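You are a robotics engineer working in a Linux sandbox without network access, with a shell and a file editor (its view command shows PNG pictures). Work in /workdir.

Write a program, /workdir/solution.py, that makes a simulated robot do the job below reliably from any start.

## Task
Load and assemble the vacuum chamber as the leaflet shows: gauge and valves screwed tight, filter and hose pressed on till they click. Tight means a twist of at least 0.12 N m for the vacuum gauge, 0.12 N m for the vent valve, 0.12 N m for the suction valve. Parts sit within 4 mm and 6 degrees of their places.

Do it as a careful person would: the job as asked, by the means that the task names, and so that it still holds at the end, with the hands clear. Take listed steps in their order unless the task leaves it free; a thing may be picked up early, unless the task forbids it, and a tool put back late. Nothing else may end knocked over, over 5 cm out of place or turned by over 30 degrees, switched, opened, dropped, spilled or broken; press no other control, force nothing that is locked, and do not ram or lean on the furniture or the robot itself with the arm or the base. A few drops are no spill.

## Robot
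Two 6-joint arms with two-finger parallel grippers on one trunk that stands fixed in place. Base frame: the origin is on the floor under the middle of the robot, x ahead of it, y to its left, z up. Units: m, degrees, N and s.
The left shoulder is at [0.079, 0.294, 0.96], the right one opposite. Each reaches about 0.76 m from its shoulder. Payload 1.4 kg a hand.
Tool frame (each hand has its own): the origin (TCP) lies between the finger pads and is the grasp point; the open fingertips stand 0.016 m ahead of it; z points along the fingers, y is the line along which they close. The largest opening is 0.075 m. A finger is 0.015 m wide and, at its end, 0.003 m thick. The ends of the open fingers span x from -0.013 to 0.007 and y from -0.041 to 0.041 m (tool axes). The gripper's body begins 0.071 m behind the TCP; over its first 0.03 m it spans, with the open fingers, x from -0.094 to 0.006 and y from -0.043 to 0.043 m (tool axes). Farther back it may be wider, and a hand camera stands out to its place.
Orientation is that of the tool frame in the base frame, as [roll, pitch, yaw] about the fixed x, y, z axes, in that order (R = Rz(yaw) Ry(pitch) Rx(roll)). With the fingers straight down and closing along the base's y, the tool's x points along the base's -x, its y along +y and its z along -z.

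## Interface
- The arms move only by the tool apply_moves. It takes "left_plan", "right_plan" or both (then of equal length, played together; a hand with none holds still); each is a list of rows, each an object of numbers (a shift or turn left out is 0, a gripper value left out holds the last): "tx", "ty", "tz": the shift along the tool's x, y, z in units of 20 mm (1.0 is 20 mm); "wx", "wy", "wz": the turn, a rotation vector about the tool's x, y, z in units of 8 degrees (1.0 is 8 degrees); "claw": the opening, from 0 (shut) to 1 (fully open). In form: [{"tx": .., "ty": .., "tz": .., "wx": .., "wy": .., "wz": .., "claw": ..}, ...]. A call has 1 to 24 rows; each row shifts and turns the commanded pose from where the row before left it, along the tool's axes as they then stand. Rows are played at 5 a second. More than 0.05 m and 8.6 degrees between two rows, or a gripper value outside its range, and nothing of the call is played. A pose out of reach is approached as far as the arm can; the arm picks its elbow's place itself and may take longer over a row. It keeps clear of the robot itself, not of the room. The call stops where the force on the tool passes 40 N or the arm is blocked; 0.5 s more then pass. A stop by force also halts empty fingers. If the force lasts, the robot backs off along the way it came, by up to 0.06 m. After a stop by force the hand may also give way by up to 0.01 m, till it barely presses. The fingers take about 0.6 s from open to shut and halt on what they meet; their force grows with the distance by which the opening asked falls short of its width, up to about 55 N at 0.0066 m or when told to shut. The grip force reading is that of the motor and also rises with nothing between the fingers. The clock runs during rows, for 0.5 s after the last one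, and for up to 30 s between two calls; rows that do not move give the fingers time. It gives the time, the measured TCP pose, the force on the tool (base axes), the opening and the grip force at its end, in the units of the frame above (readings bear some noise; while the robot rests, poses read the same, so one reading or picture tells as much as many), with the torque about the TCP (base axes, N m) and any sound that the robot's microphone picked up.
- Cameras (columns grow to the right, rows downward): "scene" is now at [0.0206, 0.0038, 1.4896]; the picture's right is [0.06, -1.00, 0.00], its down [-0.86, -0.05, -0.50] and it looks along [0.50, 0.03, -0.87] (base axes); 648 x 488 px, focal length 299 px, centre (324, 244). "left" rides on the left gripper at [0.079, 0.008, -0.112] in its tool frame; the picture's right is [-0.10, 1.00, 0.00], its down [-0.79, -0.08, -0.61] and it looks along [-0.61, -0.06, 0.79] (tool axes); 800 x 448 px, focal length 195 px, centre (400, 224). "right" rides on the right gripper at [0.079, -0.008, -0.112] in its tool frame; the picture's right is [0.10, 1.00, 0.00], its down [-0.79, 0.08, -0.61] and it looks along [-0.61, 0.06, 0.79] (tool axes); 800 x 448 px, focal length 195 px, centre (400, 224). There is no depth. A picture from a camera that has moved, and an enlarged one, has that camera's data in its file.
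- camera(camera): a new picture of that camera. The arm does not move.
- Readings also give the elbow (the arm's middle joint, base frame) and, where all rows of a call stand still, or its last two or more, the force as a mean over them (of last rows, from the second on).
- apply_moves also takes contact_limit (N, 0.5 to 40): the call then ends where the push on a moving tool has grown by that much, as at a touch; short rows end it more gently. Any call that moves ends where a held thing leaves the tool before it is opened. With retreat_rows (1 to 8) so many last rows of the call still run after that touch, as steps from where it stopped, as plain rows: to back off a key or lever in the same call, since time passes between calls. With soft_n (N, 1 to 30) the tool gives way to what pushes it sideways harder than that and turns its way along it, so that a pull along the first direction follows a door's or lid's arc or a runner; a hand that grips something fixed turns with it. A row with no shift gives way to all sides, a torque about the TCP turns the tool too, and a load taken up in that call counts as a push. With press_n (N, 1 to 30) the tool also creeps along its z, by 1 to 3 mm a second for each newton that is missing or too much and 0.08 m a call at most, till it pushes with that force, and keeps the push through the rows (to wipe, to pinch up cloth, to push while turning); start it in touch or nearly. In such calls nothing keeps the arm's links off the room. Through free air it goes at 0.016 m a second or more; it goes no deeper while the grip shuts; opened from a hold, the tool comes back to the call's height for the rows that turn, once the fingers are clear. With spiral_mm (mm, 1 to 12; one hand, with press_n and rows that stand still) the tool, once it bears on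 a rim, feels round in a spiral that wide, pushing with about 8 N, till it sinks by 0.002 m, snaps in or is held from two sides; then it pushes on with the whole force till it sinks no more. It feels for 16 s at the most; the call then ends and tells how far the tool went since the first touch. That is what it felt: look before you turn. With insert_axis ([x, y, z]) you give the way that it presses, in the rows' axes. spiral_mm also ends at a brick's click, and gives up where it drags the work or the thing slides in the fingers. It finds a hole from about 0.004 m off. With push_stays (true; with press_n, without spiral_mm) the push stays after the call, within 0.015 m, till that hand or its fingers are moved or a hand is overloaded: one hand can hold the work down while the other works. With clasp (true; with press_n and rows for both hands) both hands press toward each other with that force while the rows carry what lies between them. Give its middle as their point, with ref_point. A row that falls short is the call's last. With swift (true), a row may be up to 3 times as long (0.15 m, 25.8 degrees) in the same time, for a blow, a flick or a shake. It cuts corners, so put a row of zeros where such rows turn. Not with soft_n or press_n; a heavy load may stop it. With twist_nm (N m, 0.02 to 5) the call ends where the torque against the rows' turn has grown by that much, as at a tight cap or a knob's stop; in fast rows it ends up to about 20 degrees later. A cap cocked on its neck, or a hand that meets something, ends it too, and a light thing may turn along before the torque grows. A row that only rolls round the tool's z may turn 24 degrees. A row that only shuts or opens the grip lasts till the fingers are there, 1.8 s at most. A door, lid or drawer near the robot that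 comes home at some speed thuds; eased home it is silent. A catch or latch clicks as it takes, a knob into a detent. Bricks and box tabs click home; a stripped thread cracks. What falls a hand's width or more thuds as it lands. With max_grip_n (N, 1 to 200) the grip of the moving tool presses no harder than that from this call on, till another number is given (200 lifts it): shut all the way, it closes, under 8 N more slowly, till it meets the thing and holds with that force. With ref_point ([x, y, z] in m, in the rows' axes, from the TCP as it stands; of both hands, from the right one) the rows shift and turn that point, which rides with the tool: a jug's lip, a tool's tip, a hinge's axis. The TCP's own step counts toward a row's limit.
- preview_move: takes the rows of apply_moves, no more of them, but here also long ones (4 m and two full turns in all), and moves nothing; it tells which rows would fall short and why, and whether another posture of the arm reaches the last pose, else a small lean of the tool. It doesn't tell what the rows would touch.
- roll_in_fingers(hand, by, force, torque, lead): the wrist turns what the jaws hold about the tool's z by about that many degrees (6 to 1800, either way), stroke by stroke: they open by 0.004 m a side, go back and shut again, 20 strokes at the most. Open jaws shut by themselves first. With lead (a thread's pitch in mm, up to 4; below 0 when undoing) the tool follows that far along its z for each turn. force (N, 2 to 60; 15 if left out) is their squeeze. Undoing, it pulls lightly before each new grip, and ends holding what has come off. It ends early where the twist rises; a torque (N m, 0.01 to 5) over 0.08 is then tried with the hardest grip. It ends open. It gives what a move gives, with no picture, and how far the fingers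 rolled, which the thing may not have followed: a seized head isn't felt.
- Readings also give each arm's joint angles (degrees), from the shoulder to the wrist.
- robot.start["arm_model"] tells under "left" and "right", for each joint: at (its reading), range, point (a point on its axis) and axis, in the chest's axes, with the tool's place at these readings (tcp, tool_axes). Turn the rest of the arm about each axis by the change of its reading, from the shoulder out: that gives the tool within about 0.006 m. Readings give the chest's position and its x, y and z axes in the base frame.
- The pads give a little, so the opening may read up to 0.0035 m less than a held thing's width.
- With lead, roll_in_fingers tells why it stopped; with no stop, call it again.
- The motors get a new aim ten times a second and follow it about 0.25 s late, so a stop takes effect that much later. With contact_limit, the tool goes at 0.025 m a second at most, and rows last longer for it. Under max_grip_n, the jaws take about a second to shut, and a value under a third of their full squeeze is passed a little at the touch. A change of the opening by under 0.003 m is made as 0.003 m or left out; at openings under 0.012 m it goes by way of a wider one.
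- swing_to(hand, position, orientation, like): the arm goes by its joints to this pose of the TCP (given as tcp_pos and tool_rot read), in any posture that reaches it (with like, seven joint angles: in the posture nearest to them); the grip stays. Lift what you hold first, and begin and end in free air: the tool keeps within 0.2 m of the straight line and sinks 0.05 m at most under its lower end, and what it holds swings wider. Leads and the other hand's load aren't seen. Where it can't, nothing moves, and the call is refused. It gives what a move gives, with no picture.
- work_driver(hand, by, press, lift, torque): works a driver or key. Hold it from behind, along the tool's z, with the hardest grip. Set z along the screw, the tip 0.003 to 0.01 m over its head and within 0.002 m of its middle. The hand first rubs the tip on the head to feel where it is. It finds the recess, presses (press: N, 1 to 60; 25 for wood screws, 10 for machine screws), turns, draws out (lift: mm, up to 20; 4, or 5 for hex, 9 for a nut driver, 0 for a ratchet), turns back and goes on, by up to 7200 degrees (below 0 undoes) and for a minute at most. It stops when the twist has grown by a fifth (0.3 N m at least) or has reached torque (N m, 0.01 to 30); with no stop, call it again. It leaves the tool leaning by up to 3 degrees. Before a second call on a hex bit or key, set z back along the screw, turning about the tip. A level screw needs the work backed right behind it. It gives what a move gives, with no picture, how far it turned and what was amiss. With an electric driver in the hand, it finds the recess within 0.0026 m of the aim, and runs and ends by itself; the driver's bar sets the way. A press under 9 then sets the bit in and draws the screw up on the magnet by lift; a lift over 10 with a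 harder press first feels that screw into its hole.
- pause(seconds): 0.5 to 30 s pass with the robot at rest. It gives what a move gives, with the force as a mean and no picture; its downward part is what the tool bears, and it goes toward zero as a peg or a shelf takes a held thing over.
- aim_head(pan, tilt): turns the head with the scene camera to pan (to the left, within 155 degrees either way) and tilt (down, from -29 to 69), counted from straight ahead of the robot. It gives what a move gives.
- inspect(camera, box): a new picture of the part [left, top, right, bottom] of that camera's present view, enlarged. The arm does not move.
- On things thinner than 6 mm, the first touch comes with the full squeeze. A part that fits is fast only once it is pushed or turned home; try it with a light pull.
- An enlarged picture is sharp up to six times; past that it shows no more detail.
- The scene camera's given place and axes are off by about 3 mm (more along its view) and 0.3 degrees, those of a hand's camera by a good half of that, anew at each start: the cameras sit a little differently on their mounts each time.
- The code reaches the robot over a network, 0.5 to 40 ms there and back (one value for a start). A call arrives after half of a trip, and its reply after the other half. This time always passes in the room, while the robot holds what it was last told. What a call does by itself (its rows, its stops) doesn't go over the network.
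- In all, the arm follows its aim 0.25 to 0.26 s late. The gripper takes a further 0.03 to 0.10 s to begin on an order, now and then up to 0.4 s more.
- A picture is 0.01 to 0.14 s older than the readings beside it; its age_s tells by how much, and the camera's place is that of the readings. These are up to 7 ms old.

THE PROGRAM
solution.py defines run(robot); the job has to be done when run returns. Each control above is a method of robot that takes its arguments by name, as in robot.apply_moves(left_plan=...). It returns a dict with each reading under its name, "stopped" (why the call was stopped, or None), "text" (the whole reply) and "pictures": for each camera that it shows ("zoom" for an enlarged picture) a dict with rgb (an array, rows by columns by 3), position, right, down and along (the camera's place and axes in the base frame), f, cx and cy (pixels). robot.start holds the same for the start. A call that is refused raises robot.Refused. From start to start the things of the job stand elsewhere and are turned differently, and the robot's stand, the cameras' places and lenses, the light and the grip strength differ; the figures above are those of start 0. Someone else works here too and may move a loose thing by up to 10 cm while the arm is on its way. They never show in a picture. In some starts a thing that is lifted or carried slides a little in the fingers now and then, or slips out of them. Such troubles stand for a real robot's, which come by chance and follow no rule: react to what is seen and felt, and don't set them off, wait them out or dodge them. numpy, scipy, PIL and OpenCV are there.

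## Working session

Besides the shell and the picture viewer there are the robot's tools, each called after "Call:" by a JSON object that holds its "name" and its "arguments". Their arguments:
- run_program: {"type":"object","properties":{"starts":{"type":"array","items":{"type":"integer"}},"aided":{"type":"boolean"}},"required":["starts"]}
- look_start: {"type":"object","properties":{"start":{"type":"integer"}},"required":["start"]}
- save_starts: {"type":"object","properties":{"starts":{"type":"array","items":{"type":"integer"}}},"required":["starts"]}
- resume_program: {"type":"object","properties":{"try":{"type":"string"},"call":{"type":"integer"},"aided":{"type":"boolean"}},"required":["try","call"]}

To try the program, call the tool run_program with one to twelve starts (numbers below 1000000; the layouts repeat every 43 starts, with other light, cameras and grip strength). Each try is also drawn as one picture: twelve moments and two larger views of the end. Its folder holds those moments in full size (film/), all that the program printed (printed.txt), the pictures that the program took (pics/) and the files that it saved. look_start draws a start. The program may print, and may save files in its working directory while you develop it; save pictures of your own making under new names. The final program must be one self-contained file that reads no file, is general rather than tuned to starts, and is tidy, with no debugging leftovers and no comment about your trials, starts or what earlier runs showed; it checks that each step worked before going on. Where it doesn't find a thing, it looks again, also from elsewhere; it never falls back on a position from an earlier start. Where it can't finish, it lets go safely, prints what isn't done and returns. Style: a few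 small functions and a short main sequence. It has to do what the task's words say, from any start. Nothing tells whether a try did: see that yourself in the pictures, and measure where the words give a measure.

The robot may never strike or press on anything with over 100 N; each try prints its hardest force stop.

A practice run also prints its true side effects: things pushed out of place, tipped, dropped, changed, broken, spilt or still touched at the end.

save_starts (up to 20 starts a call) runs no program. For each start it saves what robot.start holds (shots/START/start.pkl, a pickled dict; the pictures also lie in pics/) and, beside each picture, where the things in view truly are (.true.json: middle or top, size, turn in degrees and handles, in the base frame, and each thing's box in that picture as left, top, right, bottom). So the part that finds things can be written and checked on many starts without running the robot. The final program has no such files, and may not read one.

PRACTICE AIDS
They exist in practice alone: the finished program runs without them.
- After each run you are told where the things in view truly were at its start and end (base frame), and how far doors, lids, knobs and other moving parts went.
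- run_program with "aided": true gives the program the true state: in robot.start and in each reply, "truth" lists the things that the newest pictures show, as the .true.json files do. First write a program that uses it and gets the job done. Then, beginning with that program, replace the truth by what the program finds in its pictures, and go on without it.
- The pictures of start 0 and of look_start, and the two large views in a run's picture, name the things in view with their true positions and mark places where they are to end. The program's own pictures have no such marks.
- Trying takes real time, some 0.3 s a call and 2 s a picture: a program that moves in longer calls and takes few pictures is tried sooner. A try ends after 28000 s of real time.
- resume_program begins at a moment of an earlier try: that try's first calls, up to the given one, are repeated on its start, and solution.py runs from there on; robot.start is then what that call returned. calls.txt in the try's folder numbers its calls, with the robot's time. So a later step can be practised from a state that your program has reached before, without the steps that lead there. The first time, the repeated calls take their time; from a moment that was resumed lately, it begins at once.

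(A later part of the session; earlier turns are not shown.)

```bash
cd /workdir; cat src/h_find.py src/d_fit.py
```

```text
# ---------------------------------------------------------------- finding the parts

CELL = 0.002


def likeness(picture, pixels):
    """For each colour, how much each of a grid of pixels looks like it (0 to 1)."""
    seen, maps = picture.inside(pixels, 1), picture.sample(pixels) - picture.cast
    grey = seen & (np.abs(maps[..., 1:]) < 0.12).all(-1)
    maps[..., 0] = np.clip(maps[..., 0] - np.median(maps[grey, 0] if grey.any() else maps[..., 0]), -0.65, 0.75)
    like = {name: np.exp(-0.5 * (((maps - mean) / width) ** 2).sum(-1)) for name, (mean, width) in COLOURS.items() if width}
    like['edge'] = np.tanh(8 * np.hypot(*np.gradient(maps[..., 0])))
    return {name: np.float32(values * seen) for name, values in like.items()}


def square(middle, pitch, half):
    return middle + pitch * np.stack(np.meshgrid(*[np.arange(-half, half + 1)] * 2), -1)


@lru_cache(8)
def plan_view(picture, z):
    """The points of a grid over the bench at that height, and how much each looks like each colour."""
    points = np.stack(np.meshgrid(np.arange(0.12, 0.86, CELL), np.arange(-0.64, 0.74, CELL), [z], indexing='ij'), -1)[:, :, 0]
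    small = picture.reduced(picture.on_level(picture.size / 2, z), 1.6 / CELL)
    return points, likeness(small, small.project(points))


def unblocked(picture, points, blockers):
    """Which of these points are seen with none of the blockers on the line of sight."""
    rays = unit(points - picture.camera.p).reshape(-1, 3)
    return np.all([np.ones(len(rays), bool), *(body.hit(picture.camera.p, rays)[0] > 8 for body in blockers)], 0).reshape(points.shape[:-1])


def patches(picture, mark, floor, blockers):
    """Where the picture shows patches like this mark, the clearest first."""
    colour, height, inner, outer, _ = mark
    points, like = plan_view(picture, round(floor + height / 1000, 3))
    n = int((outer + 12) / 1000 / CELL)
    r = np.hypot(*np.mgrid[-n:n + 1, -n:n + 1]) * CELL * 1000
    within, around = (r >= inner) & (r <= outer), (r > outer + 3) & (r < outer + 12)
    response = cv2.filter2D(like[colour], -1, within / within.sum() - 0.5 * around / around.sum(), borderType=cv2.BORDER_CONSTANT)
    peaks = (response == ndimage.maximum_filter(response, min(n, 20) - 2)) & (response > 0.06)
    points = points[peaks][np.argsort(-response[peaks])]
    return points[unblocked(picture, points, blockers)]


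def trace(picture, part, T, grid):
    """For each colour of the part, which pixels of the grid would show it."""
    colours = Body(T, part.solids).hit(picture.camera.p, picture.rays(grid.reshape(-1, 2)))[1].reshape(*grid.shape[:2], 3)
    return {c: np.float32((colours == COLOURS[c][0]).all(-1)) for c in part.colours}


def paint(picture, part, T, grid):
    """A quicker trace for parts without hollows."""
    labels, eye = np.full(grid.shape[:2], 99, np.uint8), carry(inv(T), picture.camera.p)
    for solid in part.solids if part.level else sorted(part.solids, key=lambda s: -length(s.corners.mean(0) - eye)):
        cells = (picture.project(carry(T, solid.corners)) - grid[0, 0]) / (grid[1, 1] - grid[0, 0])
        cv2.fillConvexPoly(labels, cv2.convexHull(np.int32(cells * 16)), list(COLOURS).index(solid.colour), shift=4)
    return {c: np.float32(labels == list(COLOURS).index(c)) for c in part.colours}


def match(picture, part, centre, turns, reach):
    """The pose within reach of centre, in one of these orientations, in which the part's colours match best."""
    cell = part.radius / 24
    picture = picture.reduced(centre, 2 / cell)
    middle, pitch, slack = picture.project(centre), cell * picture.scale(centre), int(reach / cell)
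    like, grid = likeness(picture, square(middle, pitch, 30 + slack)), square(middle, pitch, 30)
    best = -np.inf, None
    for R in turns:
        masks = (trace if len(turns) == 1 else paint)(picture, part, frame(R, centre - R @ part.pivot), grid)
        _, score, _, place = cv2.minMaxLoc(sum(cv2.matchTemplate(like[c] - 0.25, mask, cv2.TM_CCORR) for c, mask in masks.items()))
        if score > best[0]:
            best = score, frame(R, picture.on_level(middle + pitch * (np.array(place) - slack), centre[2]) - R @ part.pivot)
    return best[1]


def colour_share(picture, part, blockers):
    """How well the part's colours are seen where they should be (0 to 1); small patches count nearly as much as large ones."""
    picture = picture.reduced(part.middle, 60 / part.radius)
    grid = square(picture.project(part.middle), part.radius / 30 * picture.scale(part.middle), 36)
    like, rays = likeness(picture, grid), picture.rays(grid.reshape(-1, 2))
    shown = np.all([picture.inside(grid).ravel(), *(body.hit(picture.camera.p, rays)[0] > length(part.middle - picture.camera.p) for body in blockers)], 0)
    masks = {c: (mask > 0) & shown.reshape(mask.shape) for c, mask in trace(picture, part, part.T, grid).items()}
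    shares = [(np.log(0.05 + like[c][mask].mean()), mask.sum() ** 0.3) for c, mask in masks.items() if mask.sum() > 12]
    return float(np.exp(sum(s * w for s, w in shares) / sum(w for _, w in shares))) if shares else 0.5 * (not masks)


def resting_turns(part):
    """The orientations in which a part may lie."""
    if part.level:
        return [turn(UP, spin) for spin in part.spins]
    return [turn(UP, yaw) @ turn([0, 1, 0], tilt) @ turn(UP, spin)
            for tilt in part.rests for yaw in (range(0, 360, 15) if tilt % 180 else [0]) for spin in part.spins[::6]]


def spin_to_fit(picture, part, blockers=(), within=180):
    """Turns a part about its axis to where its edges agree best with the picture."""
    start, small = part.T, picture.reduced(part.middle, 60 / part.radius)

    def score(spin):
        part.T = spun(start, spin)
        return Outline(small, part, blockers).agreement()
    spins = wrap(np.array(part.spins), len(part.spins) * part.spins.step)
    part.T = spun(start, max(spins[np.abs(spins) <= within], key=score))


def put_down(picture, part, floor, supports):
    """Slides a part along the line of sight to the lowest place over the floor where it is clear of the supports."""
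    sight = part.middle - picture.camera.p
    part.T = shifted(part.T, sight / sight[2] * (floor - (part.p[2] if part.level else part.hull[:, 2].min())))
    while not part.level and clearance(carry(part.T, part.skin), 0, supports, 0) < -0.003:
        part.T = shifted(part.T, sight / sight[2] * 0.002)


def doubt_of(part, sideways=5, height=3):
    return spread(0.5 if part.level else 12, 12 if len(part.spins) > 1 or not part.level else 0, sideways, height)


def settle(picture, part, blockers, reach, within=180):
    """Fits a part that is no more than reach (mm) off to the picture; tells how well it fits (0 to 1)."""
    fit([picture], [part], {part: doubt_of(part, max(reach, 5))}, blockers, (reach, reach / 2))
    if part.holds and len(part.spins) > 1 and within:
        spin_to_fit(picture, part, blockers, within)
    fit([picture], [part], {part: doubt_of(part, 3, 2)}, blockers, (2, 1, 0.5) if picture.scale(part.middle) > 3000 else (2, 1))
    return (agreement(picture, part, blockers) * colour_share(picture, part, blockers)) ** 0.5


def try_at(picture, part, point, reach, floor, blockers):
    """Seeks a part, however it is turned, near this point; tells how well it fits."""
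    centre = flat(point) + (floor + part.pivot[2]) * UP if part.level else picture.on_level(picture.project(point), floor + 0.014)
    part.T = match(picture, part, centre, resting_turns(part), reach) if part.colours else frame(p=centre - part.pivot)
    return settle(picture, part, blockers, max(3, 60 * part.radius)) if colour_share(picture, part, blockers) > 0.15 else 0.0


def overlap(picture, part, other):
    """Whether a sighting of a part is only the other part seen again."""
    if part.level:
        sight = unit(part.middle - picture.camera.p)
        return length(np.cross(sight, other.middle - picture.camera.p)) < 0.5 * max(part.radius, other.radius)
    return unblocked(picture, carry(part.T, part.skin), [other]).mean() < 0.35


def locate(picture, parts, others, floor=TABLE):
    """Seeks parts that lie at this height, apart from the others; the clearest sightings count first."""
    found = []
    for part in parts:
        for mark in part.marks:
            for point in patches(picture, mark, floor, others)[:4 if part.level else 10]:
                found.append((try_at(picture, part, point, mark[4] / 1000, floor, others), part, part.T))
        part.T = None
    for score, part, T in sorted(found, key=lambda sighting: -sighting[0]):
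        if part.T is None and score > 0.25:
            part.T, part.score = T, score
            if any(overlap(picture, part, other) for other in others + parts if other is not part and other.T is not None):
                part.T = None


def scan(robot, name, camera=None):
    """A sharp picture of the bench, put together from enlarged pieces of a camera's view."""
    wide = Picture.of(robot.camera(camera=name)['pictures'][name])
    wide.camera = camera or wide.camera
    size, rgb = wide.size // 4, cv2.resize(wide.rgb, None, fx=4, fy=4, interpolation=cv2.INTER_LINEAR)
    pixels = wide.project([(x, y, TABLE) for x in np.arange(0.18, 0.75, 0.04) for y in np.arange(-0.56, 0.66, 0.04)])
    for left, top in (np.unique(pixels[wide.inside(pixels)] // size, axis=0) * size).astype(int).tolist():
        right, bottom = (size + (left, top)).tolist()
        piece = robot.inspect(camera=name, box=[left, top, right, bottom])['pictures']['zoom']['rgb']
        window = rgb[4 * top:4 * bottom, 4 * left:4 * right]
        window[:] = cv2.resize(piece, window.shape[1::-1]) * np.median(window) / max(np.median(piece), 1)
    return Picture(rgb, 4 * wide.f, 4 * wide.centre + 1.5, wide.camera)


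def search(bench, picture, floor=TABLE, only=None):
    """Seeks in a picture the parts whose places are not known."""
    missing = [part for part in bench.parts.values() if part.T is None and part.base is None and only in (None, part)]
    supports = [bench.parts['holder'], *(part for part in bench.chamber() if floor > TABLE)]
    for group in [[part] for part in missing if part.level] + [[part for part in missing if not part.level]]:
        locate(picture, group, [part for part in bench.known() if part not in supports], floor)
    for part in missing:
        if part.T is not None:
            put_down(picture, part, floor, [support for support in supports if support.T is not None])


def follow_chamber(bench, picture):
    """Finds the chamber again, with all that is in and on it."""
    chamber = bench.chamber()
    guide = bench.parts['gasket' if bench.parts['gasket'].base else 'pot']
    keyed = [part for part in chamber if part.level and len(part.spins) > 1][-1:]
    before = guide.T
    locate(picture, [guide], [], before[2, 3])
    shift = np.zeros(3) if guide.T is None else flat(guide.p - before[:3, 3])
    guide.T = before
    for part in chamber if length(shift) > 0.005 else ():
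        part.T = shifted(part.T, shift)
    for part in keyed if length(shift) > 0.015 else ():
        before = part.T
        spin_to_fit(picture, part, chamber, 60)
        for other in chamber:
            other.T = other.T if other is part else part.T @ inv(before) @ other.T


def find_hose(bench, picture):
    """Notes where the hose runs, apart from its end at the coupler."""
    points, like = plan_view(picture, TABLE + 0.008)
    blue = like['blue'] > 0.3
    points = points[ndimage.binary_opening(blue, np.ones((2, 2))) & ~ndimage.binary_dilation(ndimage.binary_opening(blue, np.ones((9, 9))), iterations=5)]
    points = points[unblocked(picture, points, [part for part in bench.known() if 'blue' in part.colours or part.name == 'leaflet'])]
    for part in bench.known():
        if 'blue' in part.colours and not part.level:
            points = points[np.linalg.norm(points - part.middle, axis=1) > 0.04]
    bench.hose = Cloud(points)


def front_of(picture, pot):
    """The bearing of the pot's label, if that is toward the robot, else of the robot."""
    bearings = bearing(picture.camera.p - pot.p) + np.arange(-76, 77, 2)
    wall = np.array([[pot.p + 0.08 * heading(b) + z * UP for b in bearings] for z in np.arange(0.012, 0.08, 0.004)])
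    yellow = bearings[(likeness(picture, picture.project(wall))['brass'] > 0.3).sum(0) > 1]
    return yellow.mean() if len(yellow) > 15 and abs(wrap(yellow.mean() - 180)) < 45 else 180


def find_room(bench, picture):
    """Notes bare spots on the bench, among the things."""
    points, like = plan_view(picture, TABLE)
    bare = ndimage.maximum_filter(ndimage.uniform_filter(like['edge'], 4), 31) < 0.45
    places = [part.middle[:2] for part in bench.known()] + ([] if bench.area is None else list(bench.area.points))
    if len(places) < 4:
        raise Trouble('the parts are not seen')
    bench.area, spots = Delaunay(places), points[::18, ::18][bare[::18, ::18]]
    bench.spots = spots[(bench.area.find_simplex(spots[:, None, :2] + ring_points(0.02, 0, 4)[:, :2]) >= 0).all(1)]


def survey(bench):
    """Finds everything anew with the head's camera."""
    park(bench)
    picture, pot = scan(bench.robot, 'scene'), bench.parts['pot']
    if pot.T is not None:
        follow_chamber(bench, picture)
    for part in bench.known(*bench.chamber()):
        part.T = None
    search(bench, picture)
    if bench.chamber() == [pot]:
        pot.T = frame(turn(UP, front_of(picture, pot) + 90), pot.p)
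    find_hose(bench, picture)
    find_room(bench, picture)
    return picture


def look_for(bench, part, floors):
    """Seeks a lost part at these heights: with the head's camera, then from nearer with those of the hands."""
    for arm, x, y in [(None, 0, 0), *((arm, x, y) for x, y in ((0.5, 0.14), (0.42, 0.42), (0.33, 0.1)) for arm in bench.arms)]:
        if part.T is not None or part.base:
            return park(bench)
        park(bench, *(other for other in bench.arms if other is not arm))
        if arm:
            travel(bench, arm, tool_down([x, y * SIDE[arm.hand], TABLE + 0.22], 0, 25))
        picture = scan(bench.robot, arm.hand, Body(arm.tool @ arm.eye)) if arm else scan(bench.robot, 'scene')
        for floor in floors:
            search(bench, picture, floor, part)
    if part.T is None:
        raise Trouble(f'the {part.name} is nowhere to be seen')


def wrist_guess(arm, picture, parts, blockers):
    """Offsets of the wrist's joints that bring the parts' outlines near to the picture's edges."""
    outlines = [Outline(picture, part, blockers) for part in parts]
    points, normals, contrast = [np.vstack(x)[::3] for x in zip(*((o.points(), o.normals(), unit(o.contrast)) for o in outlines))]
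    coarse = picture.reduced(points.mean(0), picture.scale(points.mean(0)) / 3)

    def score(offsets):
        arm.set_errors(np.r_[0, 0, 0, offsets, np.zeros(9)])
        picture.camera.T = arm.tool @ arm.eye
        pixels = coarse.project(points)[None]
        return np.tanh(3 * ((coarse.sample(pixels + 0.6 * normals) - coarse.sample(pixels - 0.6 * normals))[0] * contrast).sum(1)).sum()
    score(max(product(np.arange(-6, 6.1, 1.2), repeat=3), key=score))


def calibrate(bench, arm):
    """Learns the arm's errors from how its camera sees the large parts."""
    parts, sightings, side = [part for part in bench.known() if part.level and (part.holds or part.name == 'pot')], [], -SIDE[arm.hand]

    def misfit(errors):
        arm.set_errors(errors * ERROR_SPREAD)
        misses = [errors]
        for q, read, points, seen in sightings:
            local = carry(inv(arm.corrected(q, read) @ arm.eye), points)
            misses.append(np.cross(local, unit(seen)).ravel() / 0.001 * (6 / len(points)) ** 0.5)
        return np.concatenate(misses)

    for x, y, yaw, pitch in ((0.42, 0.14, 25, 15), (0.42, 0.1, 95, 5), (0.45, 0.08, 35, 40), (0.42, 0.16, -50, 5)):
        travel(bench, arm, tool_down([x, -side * y, TABLE + 0.18], side * yaw, pitch))
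        picture, hand = arm.look(), arm.bodies()[:1]
        if not sightings:
            wrist_guess(arm, picture, parts, [*hand, *parts])
        fit([picture], parts, {picture.camera: spread(1, 1, 5, 5)}, arm.bodies()[:1], (10, 5, 2.5))
        outlines = [o for o in (Outline(picture, part, [*hand, *parts]) for part in parts) if o.agreement() > 0.4]
        if len(outlines) > 1:
            points = np.vstack([o.points()[::8] for o in outlines])
            sightings.append((arm.q, arm.read, points, carry(inv(picture.camera.T), points)))
            misfit(least_squares(misfit, arm.errors / ERROR_SPREAD, diff_step=1e-3, x_scale=1.0).x)
    if len(sightings) < 2:
        raise Trouble(f'the {arm.hand} camera does not see the parts')
    park(bench, arm)
# ---------------------------------------------------------------- pictures, and fitting shapes to them

class Picture:
    def __init__(self, rgb, f, centre, camera):
        self.rgb, self.f, self.centre, self.camera = np.float32(rgb), f, centre, camera
        self.size, self.half = np.array(rgb.shape[1::-1]), None
        smooth = cv2.GaussianBlur(self.rgb, (0, 0), 0.7)
        r, g, b = cv2.split(smooth)
        level = (r + g + b) / 3 + 4 + 0.1 * float(np.median(g[::8, ::8]))
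        self.maps = cv2.merge([np.log(level), (r - g) / level, ((r + g) / 2 - b) / level])
        self.cast = np.median(self.maps[::8, ::8], (0, 1)) * np.float32([0, 1, 1])

    @classmethod
    def of(cls, data):
        axes = Rotation.from_matrix(np.c_[data['right'], data['down'], data['along']]).as_matrix()
        return cls(data['rgb'], data['f'], np.array([data['cx'], data['cy']]) - 0.5, Body(frame(axes, data['position'])))

    def scale(self, point):
        """Pixels for each metre at this point."""
        return self.f / max(carry(inv(self.camera.T), point)[2], 0.02)

    def reduced(self, point, scale):
        """This picture, halved till it has no more than that scale at the point."""
        if self.scale(point) <= scale or self.size.min() < 60:
            return self
        if self.half is None:
            w, h = self.size // 2
            small = cv2.resize(self.rgb[:2 * h, :2 * w], (w, h), interpolation=cv2.INTER_AREA)
            self.half = Picture(small, self.f / 2, (self.centre - 0.5) / 2, self.camera)
        self.half.camera = self.camera
        return self.half.reduced(point, scale)

    def project(self, points):
        local = carry(inv(self.camera.T), points)
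        return self.centre + self.f * local[..., :2] / np.maximum(local[..., 2:], 1e-3)

    def rays(self, pixels):
        pixels = np.asarray(pixels, float)
        return unit(np.concatenate([(pixels - self.centre) / self.f, np.ones_like(pixels[..., :1])], -1) @ self.camera.T[:3, :3].T)

    def on_level(self, pixels, z):
        rays = self.rays(pixels)
        return self.camera.p + rays * (z - self.camera.p[2]) / np.minimum(rays[..., 2:], -1e-3)

    def inside(self, pixels, border=3):
        return ((pixels > border) & (pixels < self.size - 1 - border)).all(-1)

    def sample(self, pixels):
        return cv2.remap(self.maps, np.float32(pixels), None, cv2.INTER_LINEAR, borderMode=cv2.BORDER_REPLICATE)

    def box_around(self, points):
        """The part of this picture, a sixth of it at least, that shows these points."""
        pixels = np.clip(self.project(points), 0, self.size)
        half = self.size * np.clip((np.ptp(pixels, axis=0) / self.size).max() * 1.25, 1 / 6, 1) / 2
        middle = np.clip((pixels.min(0) + pixels.max(0)) / 2, half, self.size - half)
        return [int(round(x)) for x in (*(middle - half), *(middle + half))]


def crests(response):
    """How clear an edge each place of a response is (0 to 1), apart from its two ends."""
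    mid = response[:, 1:-1]
    return mid ** 2 / (mid ** 2 + 0.12 ** 2) * (mid >= response[:, :-2]) * (mid > response[:, 2:])


class Outline:
    """The edges of a body that a picture should show, and the change of colour across each."""

    def __init__(self, picture, body, blockers=()):
        self.picture, self.body = picture, body
        eye, scale = picture.camera.p, picture.scale(body.middle)
        self.spacing = max(body.radius / 22, 2.5 / scale)
        self.local = np.vstack([e for solid in body.solids for e in solid.edges(carry(inv(body.T), eye), self.spacing)])
        self.keep(picture.inside(self.pixels()))
        for other, shrink in [(body, 0.0002 + body.radius / 400)] + [(b, -0.001) for b in blockers if b is not body]:
            sight = self.points() - eye
            self.keep(other.hit(eye, unit(sight), shrink)[0] > np.linalg.norm(sight, axis=1))
        aside = self.normals() * (0.0004 + body.radius / 300) * scale
        (near, behind, a), (far, ahead, b) = [body.hit(eye, picture.rays(self.pixels() + s * aside)) for s in (-1, 1)]
        real = (np.abs(ahead - behind).sum(1) > 0) | ((a * b).sum(1) < 0.8) | (np.abs(near - far) > 0.006)
        self.keep(real)
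        self.contrast = (ahead - behind)[real]
        self.weight = np.where(self.contrast.any(1) | (np.maximum(near, far)[real] > 8), 1.0, 0.5)

    def keep(self, mask):
        self.local = self.local[mask]

    def points(self):
        return carry(self.body.T, self.local[:, :3])

    def pixels(self):
        return self.picture.project(self.points())

    def normals(self):
        along = unit(self.picture.project(carry(self.body.T, self.local[:, :3] + 1e-4 * self.local[:, 3:])) - self.pixels())
        return along[:, ::-1] * [1, -1]

    def response(self, reach):
        """How much each place across each edge, up to reach pixels away, looks like that edge."""
        normals, steps = self.normals(), np.arange(-reach - 1, reach + 2)
        strip = self.pixels()[:, None] + normals[:, None] * steps[:, None]
        along = (normals[:, ::-1] * [1, -1])[:, None]
        colours = sum(self.picture.sample(strip + k * along) for k in (-1.5, 0, 1.5)) / 3
        change = colours[:, 2:] - colours[:, :-2]
        size = np.linalg.norm(change, axis=2)
        wanted = np.maximum((change * unit(self.contrast)[:, None]).sum(2), 0)
        return np.where(self.contrast.any(1)[:, None], 0.2 * size + 0.8 * wanted, 0.7 * size)

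    def offsets(self, reach):
        """Pixels from each edge point to the edge that is seen, and how clear that edge is."""
        response = self.response(reach + 1)
        mid, before, after = response[:, 1:-1], response[:, :-2], response[:, 2:]
        steps, clear = np.arange(-reach, reach + 1), crests(response)
        best = np.arange(len(mid)), (clear * mid ** 0.3 * np.exp(-(steps / reach) ** 2)).argmax(1)
        bend = np.minimum(before[best] + after[best] - 2 * mid[best], -1e-6)
        return steps[best[1]] + np.clip((before[best] - after[best]) / (2 * bend), -0.5, 0.5), clear[best]

    def slopes(self):
        """Pixels across the edge for each metre that its point moves."""
        camera = self.picture.camera
        local, normals = carry(inv(camera.T), self.points()), self.normals()
        slope = np.c_[normals, -(normals * local[:, :2]).sum(1) / local[:, 2]] * self.picture.f / local[:, 2:]
        return slope @ camera.T[:3, :3].T

    def agreement(self):
        """The share of the edges that is seen where it should be."""
        if len(self.local) < 8:
            return 0.0
        offset, clear = self.offsets(3)
        return float((self.weight * clear * np.exp(-(offset / 1.8) ** 2)).sum() / self.weight.sum())


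def agreement(picture, body, blockers=()):
    return Outline(picture.reduced(body.middle, 3500), body, blockers).agreement()


def best_shift(picture, bodies, blockers, likely, doubt):
    """The shift, within some doubt (m) of the likely one, that lays the bodies' outlines best on edges; and the share that is missed."""
    shifts = np.mgrid[-9:9.1:0.75, -9:9.1:0.75, -7.5:7.6:1.5].reshape(3, -1).T / 1000
    score, total = np.zeros(len(shifts)), 0
    for body in bodies:
        outline = Outline(picture.reduced(body.middle, 3000), body, blockers)
        if len(outline.local):
            steps = np.rint(np.float32(shifts + likely) @ np.float32(outline.slopes().T)).astype(np.int32)
            reach, weight = np.abs(steps).max(), outline.weight * outline.spacing / 0.005
            clear = ndimage.gaussian_filter1d(crests(outline.response(reach + 1)), 1.2) * 3
            score, total = score + clear[np.arange(len(clear)), steps + reach] @ weight, total + weight.sum()
    best = np.argmax(score / (total + 60) - (shifts ** 2).sum(1) / (8 * doubt) ** 2)
    return likely + shifts[best], (total - score[best]) / (total + 30)


def fit(pictures, bodies, doubts, blockers=(), reaches=(5, 2.5, 1.2, 0.6)):
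    """Moves the bodies and cameras named in doubts till the outlines lie on edges, sought within each reach (mm) in turn."""
    doubt = np.concatenate(list(doubts.values()))
    moved = np.zeros(len(doubt))
    for millimetres in reaches:
        outlines = [Outline(p.reduced(b.middle, 6500 / millimetres), b, [*blockers, *bodies]) for p in pictures for b in bodies]
        outlines = [o for o in outlines if len(o.local)]
        for _ in range(4):
            H, g = np.eye(len(doubt)), -moved
            for o in outlines:
                reach = max(2, round(millimetres / 1000 * o.picture.scale(o.body.middle)))
                (offset, clear), slope, points = o.offsets(reach), o.slopes(), o.points()
                J = np.hstack([np.c_[np.cross(points - b.middle, slope), slope] * ((b is o.body) - (b is o.picture.camera))
                               for b in doubts]) * doubt
                w = o.weight * clear / (1 + (2.5 * offset / reach) ** 2) ** 2 / (0.4 * reach) ** 2 * min(1, 60 / len(offset))
                H, g = H + J.T @ (J * w[:, None]), g + J.T @ (w * offset)
            step = np.linalg.solve(H, g)
            moved += step
            for b, twist in zip(doubts, (step * doubt).reshape(-1, 6)):
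                b.nudge(twist)
    return outlines
```

```bash
cd /workdir; cat src/c_shapes.py; cat hooks.py; cat x5.py; cat lg.sh; cat build.py
```

```text
# ---------------------------------------------------------------- shapes

# Log brightness, red against green and yellow against blue, each compared with the grey bench: mean and spread.
COLOURS = {
    'grey': ((0, 0, 0), None),
    'black': ((-0.65, 0, -0.03), (0.3, 0.08, 0.11)),
    'white': ((0.75, 0, 0), (0.27, 0.08, 0.1)),
    'brass': ((-0.2, 0.3, 0.85), (0.7, 0.14, 0.27)),
    'tan': ((0.14, 0.25, 0.47), (0.35, 0.07, 0.13)),
    'wood': ((0.45, 0.1, 0.27), (0.3, 0.1, 0.12)),
    'red': ((0, 1.0, 0.55), (0.6, 0.33, 0.22)),
    'blue': ((0, -0.37, -0.85), (0.6, 0.2, 0.35)),
    'green': ((0, -0.75, 0.18), (0.6, 0.28, 0.18)),
    'purple': ((-0.1, 0.35, -0.55), (0.7, 0.18, 0.24)),
}


def ring_points(radius, z, n, phase=0.0):
    a = np.radians(phase) + np.arange(n) * 2 * np.pi / n
    return np.c_[radius * np.cos(a), radius * np.sin(a), np.full(n, z)]


def planes(corners):
    return np.unique(ConvexHull(corners).equations.round(7), axis=0).astype(np.float32)


def segment(a, b, spacing):
    n = max(1, int(length(b - a) / spacing))
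    return np.c_[a + np.outer((np.arange(n) + 0.5) / n, b - a), np.tile(unit(b - a), (n, 1))]


class Solid:
    """A convex piece of one colour, with its corners in metres."""
    place = np.eye(4)

    def __init__(self, colour, corners):
        self.colour, self.corners = colour, np.array(corners, float)
        self.planes, self.bore = planes(self.corners), None

    def moved(self, T):
        solid = copy(self)
        solid.corners, solid.place = carry(T, self.corners), T @ self.place
        solid.planes, solid.bore = [None if faces is None else np.float32(faces @ inv(T)) for faces in (self.planes, self.bore)]
        return solid

    def edges(self, eye, spacing):
        """Points on the edges and the edges' directions."""
        on = np.abs(self.corners @ self.planes[:, :3].T + self.planes[:, 3]) < 1e-5
        pairs = zip(*np.nonzero(np.triu(on.astype(int) @ on.T >= 2, 1)))
        return [segment(self.corners[i], self.corners[j], spacing) for i, j in pairs]

    def distance(self, points):
        outside = (self.planes[:, :3] @ points.T + self.planes[:, 3:]).max(0)
        return outside if self.bore is None else np.maximum(outside, -(self.bore[:, :3] @ points.T + self.bore[:, 3:]).max(0))

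    def skin(self, spacing):
        """Points all over the surface."""
        points = []
        for corners in self.corners[ConvexHull(self.corners).simplices]:
            n = int(np.ptp(corners, axis=0).max() / spacing) + 1
            points.append(np.array([(i, j, n - i - j) for i in range(n + 1) for j in range(n + 1 - i)]) @ corners / n)
        points = np.vstack([self.corners, *points])
        first = np.unique((points / spacing).round(), axis=0, return_index=True)[1]
        return points[np.union1d(first, np.arange(len(self.corners)))]


class Round(Solid):
    """A cylinder, cone or tube along z. Heights, radii and bores are in millimetres, each one number or one for each end."""

    def __init__(self, colour, z, radius, bore=None, place=np.eye(4)):
        self.place, n = place, 48 if np.max(radius) > 50 else 20
        self.ends, *inner = [np.c_[z, np.broadcast_to(r, 2)] / 1000 for r in (radius, bore) if r is not None]
        self.rings = np.vstack([self.ends, *inner])
        hull = lambda ends: carry(place, np.vstack([ring_points(r * (1 + 3.3 / n ** 2), h, n) for h, r in ends]))
        super().__init__(colour, hull(self.ends))
        if inner:
            self.bore = planes(hull(inner[0]))
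            self.bore = self.bore[np.abs(self.bore[:, :3] @ place[:3, 2]) < 0.99]

    def edges(self, eye, spacing):
        found = []
        for z, r in self.rings:
            n = max(12, int(2 * np.pi * r / spacing))
            found.append(np.c_[ring_points(r, z, n), ring_points(1, 0, n, 90)])
        (z0, r0), (z1, r1) = self.ends
        eye = carry(inv(self.place), eye)
        cosine = (r0 + (r1 - r0) * (eye[2] - z0) / (z1 - z0)) / (np.hypot(*eye[:2]) + 1e-9)
        for side in (-1, 1) if abs(cosine) < 1 else ():
            out = heading(bearing(eye) + side * np.degrees(np.arccos(cosine)))
            found.append(segment(out * r0 + UP * z0, out * r1 + UP * z1, spacing))
        return [np.c_[carry(self.place, e[:, :3]), e[:, 3:] @ self.place[:3, :3].T] for e in found]


def box(colour, x, y, z):
    return Solid(colour, np.array(list(product(x, y, z))) / 1000)


def hexagon(colour, z0, z1, flats, phase=0.0):
    return Solid(colour, np.vstack([ring_points(flats / 3 ** 0.5, z, 6, phase) for z in (z0, z1)]) / 1000)


def span(faces, eye, rays, shrink):
    """Where rays enter and leave a convex piece, and through which faces."""
    toward = rays @ faces[:, :3].T
    t = -(faces[:, :3] @ eye + faces[:, 3] + np.float32(shrink)) / np.where(toward == 0, np.float32(1e-12), toward)
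    enter, leave = np.where(toward < 0, t, -9), np.where(toward >= 0, t, 9)
    return enter.max(1), leave.min(1), enter.argmax(1), leave.argmin(1)


def spread(tilt=0.0, yaw=0.0, sideways=0.0, height=0.0):
    """Uncertainty of a pose, from degrees and millimetres."""
    return np.r_[np.radians([tilt, tilt, yaw]), np.array([sideways, sideways, height]) / 1000]


class Body:
    """Something with a pose: a thing made of solids, or a camera."""

    def __init__(self, T, solids=()):
        self.T, self.pivot = T, np.zeros(3)
        if solids:
            self.shape(solids)

    def shape(self, solids):
        self.solids, self.corners = solids, np.vstack([s.corners for s in solids])
        self.pivot = (self.corners.min(0) + self.corners.max(0)) / 2
        self.radius = np.linalg.norm(self.corners - self.pivot, axis=1).max()

    @property
    def p(self):
        return self.T[:3, 3]

    @property
    def axis(self):
        return self.T[:3, 2]

    @property
    def middle(self):
        return carry(self.T, self.pivot)

    @property
    def hull(self):
        return carry(self.T, self.corners)

    def nudge(self, twist):
        R, middle = rot(twist[:3]), self.middle
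        self.T = frame(R, middle + twist[3:] - R @ middle) @ self.T

    def distance(self, points):
        local = carry(inv(self.T), points)
        return np.min([solid.distance(local) for solid in self.solids], axis=0)

    def hit(self, eye, rays, shrink=0.0):
        """Distance, colour and surface normal of what each ray from the eye meets first."""
        eye, rays = np.float32(carry(inv(self.T), eye)), np.float32(rays @ self.T[:3, :3])
        depth, colour, normal = np.full(len(rays), 9.0), np.zeros((len(rays), 3)), np.zeros((len(rays), 3))
        if not (np.linalg.norm(np.cross(rays, self.pivot - eye), axis=1) < self.radius + 0.002).any():
            return depth, colour, normal
        for solid in self.solids:
            t, out, face, _ = span(solid.planes, eye, rays, shrink)
            facing = solid.planes[face, :3]
            if solid.bore is not None:
                a, b, _, face = span(solid.bore, eye, rays, -shrink)
                hollow = (a < t) & (t < b)
                t, facing = np.where(hollow, b, t), np.where(hollow[:, None], -solid.bore[face, :3], facing)
            first = (t > 0) & (t < out) & (t < depth)
            depth[first], colour[first], normal[first] = t[first], COLOURS[solid.colour][0], facing[first]
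        return depth, colour, normal


class Cloud:
    """Points that stand for a thin, bent thing."""
    middle, radius = np.zeros(3), np.inf

    def __init__(self, points):
        self.points = np.reshape(points, (-1, 3))
        self.tree = KDTree(self.points)

    def distance(self, points):
        distances = points[:, 2] - self.points[:, 2].max(initial=0)
        low = distances < 0.06
        distances[low] = self.tree.query(points[low], distance_upper_bound=0.1)[0]
        return distances
import sys, time, os, traceback, pickle, glob; sys.path.insert(0,'/workdir/src')
import dev
LOG=None; R=None; B=None; PICS=[]; DEPTH=[0,0]; TAKEN=[]; CASES=("inspect_part","inspect_load","inspect_chamber","sits")
def say(*a):
    global LOG
    if LOG is None: LOG=open('out.txt','a')
    print('[%d %ds]'%(R.n,R.t)+' '*DEPTH[0],*a,file=LOG,flush=True)
def mm(v): return (np.asarray(v)*1000).round(1)
TRUE={'pot':'chamber pot','carrier':'cup carrier','first cup':'silicone cup','second cup':'silicone cup','gasket':'rim gasket','lid':'chamber lid','gauge':'vacuum gauge','filter':'air filter','coupler':'hose coupler','holder':'fittings holder'}
def true_of(part,T=None):
    L=[t for t in (T or R.truth) if t['name']==TRUE.get(part.name,part.name)]
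    return min(L,key=lambda t:length(t['centre']-part.middle) if part.T is not None else 0) if L else None
def mid(p): return carry(p.T,[*p.pivot[:2],p.pivot[2]])
def err(part):
    t=true_of(part); return 'none' if not t or part.T is None else '%s tilt %.0f/%.0f'%(mm(mid(part)-t['centre']),angle(part.axis,UP),t['tilt'])
def txt(r): return ' | '.join(l for l in r['text'].split('\n') if not l.startswith(('left_','right_','chest','head','left joints','right joints','time_s')))
def pose_txt(arm,T): return '%s %s pitch %.0f yaw %.0f'%(arm.hand,mm(T[:3,3]).round(),np.degrees(np.arctan2(-T[2,0],-T[2,2])),wrap(bearing(T[:3,1])-90))
_look=Arm.look
def look(self,points=None):
    p=_look(self,points); PICS.append(p); del PICS[:-3]; TAKEN.append((cv2.imencode('.png',np.uint8(p.rgb),[16,1])[1],p.f,p.centre,p.camera.T)); return p
Arm.look=look
def overlay(tag,parts):
    p=PICS[-1]; blockers=B.blockers(); os_=[Outline(p,b,blockers) for b in parts if b.T is not None]
    name='f%04d_%s.jpg'%(R.n,tag.replace(' ','_')); cv2.imwrite(name,dev.draw(p,os_,gain=min(2.5,110/np.median(p.rgb))),[1,75])
    return '%s %s'%(name,[round(agreement(p,b,blockers),2) for b in parts if b.T is not None])
def traced(name,after=None,quiet=False):
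    f=globals()[name]
    def g(*a,**k):
        t=time.process_time(); names=[getattr(x,'name',getattr(x,'hand','')) for x in a if hasattr(x,'name') or hasattr(x,'hand')]
        if not quiet: say('>',name,*names)
        DEPTH[0]+=1; r=None; case=name in CASES and snapshot((B,a,k,R.truth)); n0=R.n; del TAKEN[:len(TAKEN)*(not DEPTH[1])]; DEPTH[1]+=bool(case)
        try:
            r=f(*a,**k); return r
        except Trouble as e: say('TROUBLE in',name,e); raise
        finally:
            DEPTH[0]-=1; DEPTH[1]-=bool(case)
            if case and not DEPTH[1]: pickle.dump((name,case,TAKEN[:],R.truth),open('case_%04d_%s.pkl'%(R.n,name),'wb'))
            if after:
                try: say('<',name,*names,after(r,*a,**k))
                except Exception as e: say('<',name,'?',repr(e)[:60])
    globals()[name]=g
traced('inspect_part',lambda r,b,a,p:(overlay('part_'+p.name,[p]),err(p)),True)
traced('inspect_load',lambda r,b,a:(overlay('load_'+a.load.name,[a.load]),err(a.load),'w %.1f'%(1000*a.width)),True)
traced('inspect_chamber',lambda r,b,a,p,*k:(overlay('base_'+p.name,[p]+[o for o in b.chamber() if o is not p]),err(p),'yaw %.1f/%s'%(bearing(p.T[:3,0]),(true_of(p) or {}).get('yaw')),a.load and 'rel %s'%mm(carry(inv(p.T),a.load.p))),True)
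traced('sits',lambda r,b,a,p,base,off,*k:(r,overlay('sits_'+p.name,[p]),err(p),mm((inv(base.T@off)@p.T)[:3,3])),True)
traced('approach',lambda r,*a:'%s cost %.1f open %.0f hold %s -> %s'%(pose_txt(r[0].arm,r[0].part.T@r[0].pose),r[0].cost,1000*r[0].opening,mm(r[0].pose[:3,3]),pose_txt(r[0].arm,r[1]@r[0].pose)))
traced('survey',lambda r,b:' '.join('%s %s'%(p.name[:4],'---' if p.T is None else int(length(mm(flat(p.middle-true_of(p)['centre'])))) if true_of(p) else '?') for p in b.parts.values() if not p.base),True)
traced('calibrate',lambda r,b,a:(a.errors[:6].round(1),mm(a.errors[6:9])),True)
traced('best_stroke',lambda r,*a:(pose_txt(r[0],r[1]),r[2]),True)
traced('wind',lambda r,arm,s,sw,loose:('at %.0f +%.0f'%(0.86*1080-loose,r[0]),r[1],'w %.1f'%(1000*arm.width),' '.join(STEPS[-8:]),STEPS.clear()),True)
for n in ('pick','lay_down','line_up','draw_out','lift_hose_off','stand_on','take_hold','tighten','clear_hands','put_back','drag_hose','push_home'):
    if n in globals(): traced(n)
STEPS=[]
_swing=swing
def swing(arm,T,first,last,press=0.0,**o):
    r=_swing(arm,T,first,last,press,**o)
    if press: STEPS.append('%.1f%s/%.2f'%(wrap(bearing(T[:3,1])-bearing(arm.tool[:3,1])-last),'!'*bool(r),arm.reply[arm.hand+'_moment'][2]))
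    return r
_line=Arm.line
def line(self,goal,step=0.015,press=0.0,**o):
    r=_line(self,goal,step,press,**o)
    if sys._getframe(1).f_code.co_name=='push_home': say('press',press,'off',mm(self.tool[:3,3]-goal[:3,3]),'deg %.1f'%gap(self.tool,goal)[1],'F',self.reply[self.hand+'_wrist_force'],'w %.1f'%(1000*self.width),r)
    return r
Arm.line=line
_note=Arm.note
def note(self,reply):
    _note(self,reply)
    odd=[l for l in reply.get('text','').split('\n') if l and not l.startswith(('left_','right_','chest','head','left joints','right joints','time_s'))]
    if R and R.n and odd: say('TEXT',' | '.join(odd)[:160])
    if R and R.t>globals().get('CAP',2000): say('CAP'); raise Stop
Arm.note=note
class Saver(pickle.Pickler):
    def persistent_id(s,o):
        if o is R: return 'robot'
        if isinstance(o,type) and globals().get(o.__name__) is o and o.__module__==Bench.__module__: return o.__name__
class Light(Saver):
    def persistent_id(s,o):
        if isinstance(o,np.ndarray) and o.ndim==3 and o.size>1e5: return 'BIG'
        return Saver.persistent_id(s,o)
BIG=None
def snapshot(x):
    import io
    f=io.BytesIO(); Light(f).dump(x); return f.getvalue()
class Loader(pickle.Unpickler):
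    def persistent_load(s,n): return R if n=='robot' else globals()[n]
def save_state(tag):
    for a in B.arms: a.reply={k:v for k,v in a.reply.items() if k!='pictures'}
    Saver(open('state_%d.pkl'%R.n,'wb')).dump((B,tag)); say('STATE',R.n,tag)
def saving(step):
    def g(bench,part):
        save_state(part.name); step(bench,part); say('DONE',part.name)
    g.__name__=step.__name__; return g
class Stop(Exception): pass
_Bench=Bench.__init__
def _init(self,robot):
    global B
    B=self; _Bench(self,robot)
Bench.__init__=_init
_do_stage=do_stage
TROUBLES=[0]
_clear=clear_hands
def clear_hands(bench):
    TROUBLES[0]+=1
    if TROUBLES[0]>globals().get('MAXT',3): raise Stop
    _clear(bench)
def do_stage(bench,step,names,undone): _do_stage(bench,saving(step),names,undone)
_run=run
def final_truth():
    T=R.camera(camera='scene').get('truth') or []; pot=[t for t in T if t['name']=='chamber pot']
    for t in T:
        if t['name'] in TRUE.values() or 'valve' in t['name']: say('END',t['name'],mm(np.array(t['centre'])-(pot[0]['centre'] if pot else 0)),t['yaw'],t['tilt'])
def load_state(path,call):
    global B
    B,tag=Loader(open(glob.glob('/workdir/runs/%s/state_%d.pkl'%(path,call))[0],'rb')).load(); now=R.pause(seconds=0.5)
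    for a in B.arms: a.note(now)
    class Fake: start=dict(now,pictures={h:dict(rgb=np.zeros((64,64,3)),f=1,cx=0,cy=0,right=[1,0,0],down=[0,1,0],along=[0,0,1],position=[0,0,0]) for h in SIDE})
    new=Bench.__new__(Bench); _Bench(new,Fake); B.trunk=new.trunk
    for k,v in vars(new).items(): vars(B).setdefault(k,v)
    for a,n in zip(B.arms,new.arms):
        for k,v in vars(n).items(): vars(a).setdefault(k,v)
    for n,p in new.parts.items():
        for k,v in vars(p).items():
            if k in ('holds','squeeze','hover','spare','marks','rests','spins') or k not in vars(B.parts[n]): setattr(B.parts[n],k,v)
    return B,tag
def go_on(bench,tag):
    undone=[n for _,names in STAGES for n in names]; undone=undone[undone.index(tag):]
    for step,names in STAGES:
        names=[n for n in names if n in undone]
        if names:
            if tag not in names and step in (screw_on,fit_gasket): survey(bench)
            do_stage(bench,step,names,undone)
    park(bench)
def run(robot):
    global R
    R=dev.Log(robot); t=time.process_time()
    try:
        if 'RESUME' in globals():
            state=load_state(*RESUME); globals().get('resumed',go_on)(*state)
        else: _run(R)
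    except Stop: pass
    except Exception: say(traceback.format_exc()); print(traceback.format_exc()[-500:])
    say('cpu',round(time.process_time()-t)); final_truth()
MAXT=6; CAP=1900
#!/bin/bash
# lg.sh run from to : compact log
grep -v "TEXT stops so far: [0-9]*, the hardest at [0-9]* N$" runs/$1/out.txt | sed -e 's/f[0-9]\{4\}_[a-z_]*.jpg //; s/inspect_//; s/array//g; s/np.float64//g; s/[()'"'"']//g; s/  */ /g; s/< //' | awk -v a=${2:-0} -v b=${3:-99999} '{n=substr($1,2)+0; if (n>=a && n<=b) print}' | cut -c1-${W:-170}
import sys,glob
core='\n\n'.join(open(f).read().rstrip('\n')+'\n' for f in sorted(glob.glob('/workdir/src/[a-z]_*.py')))
open('/workdir/core.py','w').write(core)
tail=''.join('\n\n'+open('/workdir/'+f).read() for f in sys.argv[1:])
open('/workdir/solution.py','w').write(core+tail)
```

```bash
cd /workdir; ls runs | tail -14; W=150 ./lg.sh 032_start23 | grep -v "> \|STATE" | head -120
```

```text
030_start4
031_start4
032_start13
032_start14
032_start17
032_start19
032_start20
032_start21
032_start22
032_start23
032_start24
032_start25
032_start4
032_start8
[12 7s] survey carr 9 gask 11 pump ? leaf ? firs 9 seco 8 lid 8 pot 8 hold 8 gaug 8 suct 9 vent 8 filt 8 coup 5
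[21 60s] calibrate left [-0.2, 0.2, 0.1, 1.9, -1. , 1.6], [7.1, 8.9, 5.8]
[30 81s] calibrate right [ 0.4, -0.1, -0.3, 3.9, 0. , 4.2], [7.1, 5.9, 5.7]
[32 87s] part left carrier [0.72], [ 3.1 10.9 2.4] tilt 1/0
[35 97s] part left carrier [0.73], [ 2.7 11.3 2.7] tilt 1/0
[39 103s] load left [0.69], [ 3.6 11.5 3.2] tilt 1/0, w 14.9
[41 107s] load left [0.66], [4.8 6.9 4.3] tilt 0/0, w 14.9
[42 107s] chamber left pot [0.68], [4.4 7.7 6.4] tilt 0/0, yaw -90.8/-91.0, rel [ 46.2 -19.2 108.4]
[45 120s] load left [0.68], [5.1 9. 3.2] tilt 0/1, w 14.9
[46 120s] chamber left pot [0.58], [4.9 9.3 6.3] tilt 0/0, yaw -90.8/-91.0, rel [ 1.4 -0.7 94.4]
[52 141s] load left [0.66], [5.5 8.9 3.3] tilt 0/0, w 14.9
[53 141s] chamber left pot [0.55], [5.1 9.4 6.3] tilt 0/0, yaw -90.8/-91.0, rel [ 0.5 0.4 94.5]
[58 154s] chamber left pot [0.63], [4.3 8.1 6.2] tilt 0/0, yaw -90.8/-91.0, None
[59 154s] sits left carrier pot True, [0.61], [3.9 8.6 3.7] tilt 0/0, [-0.4, -1.7, 0. ]
[59 154s] DONE carrier
[63 193s] part left first cup [0.76], [1.5 7.2 3.8] tilt 0/0
[66 206s] TROUBLE in part the first cup is not where it was
[66 206s] part left first cup [0.03], [ 74.5 -18.8 3.8] tilt 0/0
[66 206s] TROUBLE in pick the first cup is not where it was
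[79 217s] survey gask 11 pump ? leaf 8 firs 8 seco 8 lid 8 pot 9 hold 8 gaug 8 suct 9 vent 8 filt 8 coup 5
[82 257s] part left second cup [0.55], [3.5 8. 6.4] tilt 0/0
[85 270s] part left second cup [0.52], [2.9 7.8 6.3] tilt 0/0
[89 278s] load left [0.5], [3.9 7. 6.9] tilt 0/1, w 43.2
[91 290s] load left [0.48], [ 4.4 10.5 3.2] tilt 0/1, w 43.2
[99 313s] part left second cup [0.52], [ 3.9 11. 3. ] tilt 0/0
[102 329s] part left second cup [0.51], [ 3.7 10.9 3.1] tilt 1/0
[106 337s] load left [0.47], [3.7 9.6 2.7] tilt 1/0, w 42.9
[108 348s] load left [0.51], [2.3 8.3 3.6] tilt 1/1, w 42.9
[116 367s] part left second cup [0.62], [1.4 9.5 3.3] tilt 1/0
[119 379s] part left second cup [0.6], [ 2. 10.7 3. ] tilt 1/0
[123 386s] load left [0.48], [ 1.9 10.2 3.2] tilt 0/0, w 42.2
[125 391s] load left [0.46], [ 2.7 10.9 3.1] tilt 0/1, w 42.2
[133 411s] part left second cup [0.6], [ 2.5 10.3 3.4] tilt 0/0
[136 424s] part left second cup [0.6], [ 2. 10.3 2.9] tilt 1/0
[140 432s] load left [0.44], [2.6 9.7 3.4] tilt 1/0, w 42.2
[142 440s] load left [0.45], [ 2.4 10.2 3.3] tilt 1/1, w 42.2
[161 463s] survey gask 11 pump ? leaf 8 firs 10 seco 8 lid 8 pot 9 hold 8 gaug 8 suct 9 vent 8 filt 8 coup 5
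[163 499s] part left first cup [0.66], [1.4 8.8 2.6] tilt 1/0
[166 511s] part left first cup [0.67], [1.6 9. 2.8] tilt 1/0
[170 518s] load left [0.55], [2.7 9.1 3.7] tilt 1/1, w 42.2
[172 524s] load left [0.56], [2. 9.6 2.9] tilt 1/1, w 42.2
[180 543s] part left first cup [0.68], [2.6 9.9 3.1] tilt 0/0
[184 558s] part left first cup [0.67], [1.8 9.4 2.8] tilt 1/0
[188 566s] load left [0.53], [1.8 8.6 3. ] tilt 0/0, w 41.9
[190 571s] load left [0.54], [ 2.5 10.1 3.3] tilt 0/1, w 41.9
[198 589s] part left first cup [0.68], [2.5 9.3 3.1] tilt 1/0
[201 601s] part left first cup [0.67], [1.8 8.8 2.8] tilt 1/0
[205 608s] load left [0.53], [2. 8.1 3.9] tilt 0/0, w 41.9
[207 614s] load left [0.54], [1.8 9.3 3. ] tilt 0/0, w 41.9
[215 633s] part left first cup [0.68], [2.2 9.7 3.3] tilt 1/0
[219 648s] part left first cup [0.67], [1.7 9.1 3. ] tilt 1/0
[223 655s] load left [0.52], [1.7 9.2 3.5] tilt 1/0, w 41.9
[225 662s] load left [0.56], [1.9 8.4 2.8] tilt 0/0, w 41.9
[244 684s] survey gask 11 pump ? leaf 8 firs 9 seco 8 lid 8 pot 9 hold 8 gaug 8 suct 9 vent 8 filt 8 coup 5
[246 721s] part left second cup [0.58], [2. 8.4 4.8] tilt 0/0
[249 735s] part left second cup [0.57], [2.6 9.2 5. ] tilt 0/0
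[253 742s] load left [0.46], [2.6 8.4 5.4] tilt 0/0, w 41.9
[255 754s] load left [0.42], [2.2 7.9 5.2] tilt 1/0, w 41.9
[263 775s] part left second cup [0.6], [2.2 8.1 5.3] tilt 0/0
[266 787s] part left second cup [0.61], [3. 9.5 4.9] tilt 0/0
[270 794s] load left [0.43], [2.9 8.3 5.2] tilt 0/0, w 41.9
[272 802s] load left [0.43], [1.5 7.2 5.3] tilt 0/0, w 41.9
[280 822s] part left second cup [0.6], [1.6 8.1 5.3] tilt 0/0
[284 840s] part left second cup [0.61], [1.2 7.9 5.7] tilt 0/0
[288 847s] load left [0.46], [3.2 8.3 5.4] tilt 0/0, w 41.9
[290 853s] load left [0.47], [1.7 7.8 5.5] tilt 0/0, w 41.9
[298 875s] part left second cup [0.59], [1.8 7.5 5.5] tilt 0/0
[301 887s] part left second cup [0.61], [2.2 8.3 5. ] tilt 0/0
[305 894s] load left [0.42], [2.8 8.6 4.8] tilt 0/0, w 41.6
[307 900s] load left [0.44], [2.1 7. 5.5] tilt 0/0, w 41.6
[326 923s] survey gask 11 pump ? leaf 8 firs 9 seco 9 lid 8 pot 9 hold 8 gaug 8 suct 9 vent 8 filt 8 coup 5
[328 958s] part left first cup [0.59], [1.7 9. 2.9] tilt 1/0
[331 969s] part left first cup [0.59], [ 2.2 10.5 2.8] tilt 1/0
[335 978s] load left [0.45], [3.6 9.9 3.3] tilt 0/0, w 41.9
[337 983s] load left [0.43], [1.9 9.3 3.6] tilt 0/0, w 41.9
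[345 1002s] part left first cup [0.58], [2.5 9.9 3.4] tilt 0/0
[348 1013s] part left first cup [0.59], [ 2.6 10. 2.7] tilt 1/0
[352 1020s] load left [0.46], [2.7 8.6 3.6] tilt 0/0, w 41.9
[354 1025s] load left [0.44], [2.7 9.3 3.5] tilt 0/0, w 41.9
[362 1044s] part left first cup [0.58], [2.3 9.5 3.6] tilt 0/0
[365 1055s] part left first cup [0.6], [1.7 9. 2.9] tilt 1/0
[369 1062s] load left [0.45], [2.5 9.6 3.5] tilt 1/0, w 41.9
[371 1067s] load left [0.43], [2.9 9.5 4.2] tilt 0/0, w 41.9
[379 1086s] part left first cup [0.58], [1.9 9.9 3.4] tilt 1/0
[382 1098s] part left first cup [0.6], [ 2. 10. 3.] tilt 1/0
[386 1105s] load left [0.45], [2.3 9.6 3.1] tilt 1/0, w 41.6
[388 1113s] load left [0.43], [3.2 9.6 3.5] tilt 0/0, w 41.6
[407 1135s] survey gask 11 pump ? leaf 18 firs 10 seco 9 lid 8 pot 9 hold 8 gaug 8 suct 9 vent 8 filt 8 coup 5
[410 1174s] part left second cup [0.56], [4.1 8.9 4.9] tilt 0/0
[414 1190s] part left second cup [0.51], [4.2 8.6 4.9] tilt 0/0
[418 1197s] load left [0.46], [4.5 9.4 5.1] tilt 0/0, w 41.6
[420 1209s] load left [0.48], [4. 9.8 4.1] tilt 0/1, w 41.6
[428 1230s] part left second cup [0.54], [3.7 9.1 4.3] tilt 0/0
[431 1244s] part left second cup [0.54], [3.8 9.3 3.9] tilt 0/0
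[435 1251s] load left [0.47], [4.7 9.2 4.4] tilt 0/0, w 41.6
[437 1259s] load left [0.47], [3.6 8.3 4.2] tilt 0/1, w 41.6
[445 1279s] part left second cup [0.55], [3.5 9.5 4.3] tilt 0/0
[448 1292s] part left second cup [0.56], [3.3 9.3 3.7] tilt 0/0
[452 1299s] load left [0.47], [3.7 8.3 4. ] tilt 0/0, w 41.9
[454 1308s] load left [0.47], [3.5 8.3 3.9] tilt 1/1, w 41.9
[462 1329s] part left second cup [0.55], [3.6 9.4 4.3] tilt 0/0
[465 1342s] part left second cup [0.54], [2.9 9. 3.9] tilt 0/0
[469 1349s] load left [0.47], [4.1 9.3 3.8] tilt 0/0, w 41.6
[471 1357s] load left [0.5], [ 2.8 10.3 3.7] tilt 1/1, w 41.6
[490 1380s] survey gask 11 pump ? leaf 8 firs 9 seco 10 lid 8 pot 9 hold 8 gaug 8 suct 9 vent 8 filt 8 coup 5
[492 1412s] part left first cup [0.77], [2.1 7.8 2.6] tilt 0/0
[495 1426s] part left first cup [0.79], [2.3 7.7 3. ] tilt 1/0
[499 1433s] load left [0.52], [1.9 8.2 4. ] tilt 0/0, w 41.9
[501 1438s] load left [0.52], [ 6.3 10.6 2.9] tilt 1/1, w 41.9
[502 1438s] chamber left carrier [0.75, 0.5], [ 6.6 10.8 2.1] tilt 0/0, yaw 89.7/-90.0, rel [ 47.5 13. 102.9]
[508 1459s] load left [0.56], [4.4 7.6 2.1] tilt 0/0, w 41.9
[509 1459s] chamber left carrier [0.66, 0.49], [4.4 8.4 2.2] tilt 0/0, yaw 89.7/-90.0, rel [44. -2.8 21. ]
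[512 1467s] load left [0.53], [4.2 7.7 3.1] tilt 0/0, w 41.9
[513 1467s] chamber left carrier [0.0, 0.54], [4.1 7.7 2.2] tilt 0/0, yaw 89.7/-90.0, rel [43.1 -0.9 21.9]
[516 1475s] load left [0.53], [4.5 8.1 2.8] tilt 0/0, w 41.9
[517 1475s] chamber left carrier [0.0, 0.5], [4.3 8.6 2.1] tilt 0/0, yaw 89.7/-90.0, rel [41.6 0. 21.8]
[522 1482s] chamber left carrier [0.52, 0.53], [ 5.2 10. 2.9] tilt 0/0, yaw 89.5/-90.0, None
[523 1482s] sits left first cup carrier True, [0.75], [5.2 9. 2.6] tilt 0/0, [ 1.3, -0.2, 0. ]
[523 1482s] DONE first cup
[527 1499s] part left second cup [0.62], [1.7 9.5 1.8] tilt 1/0
```

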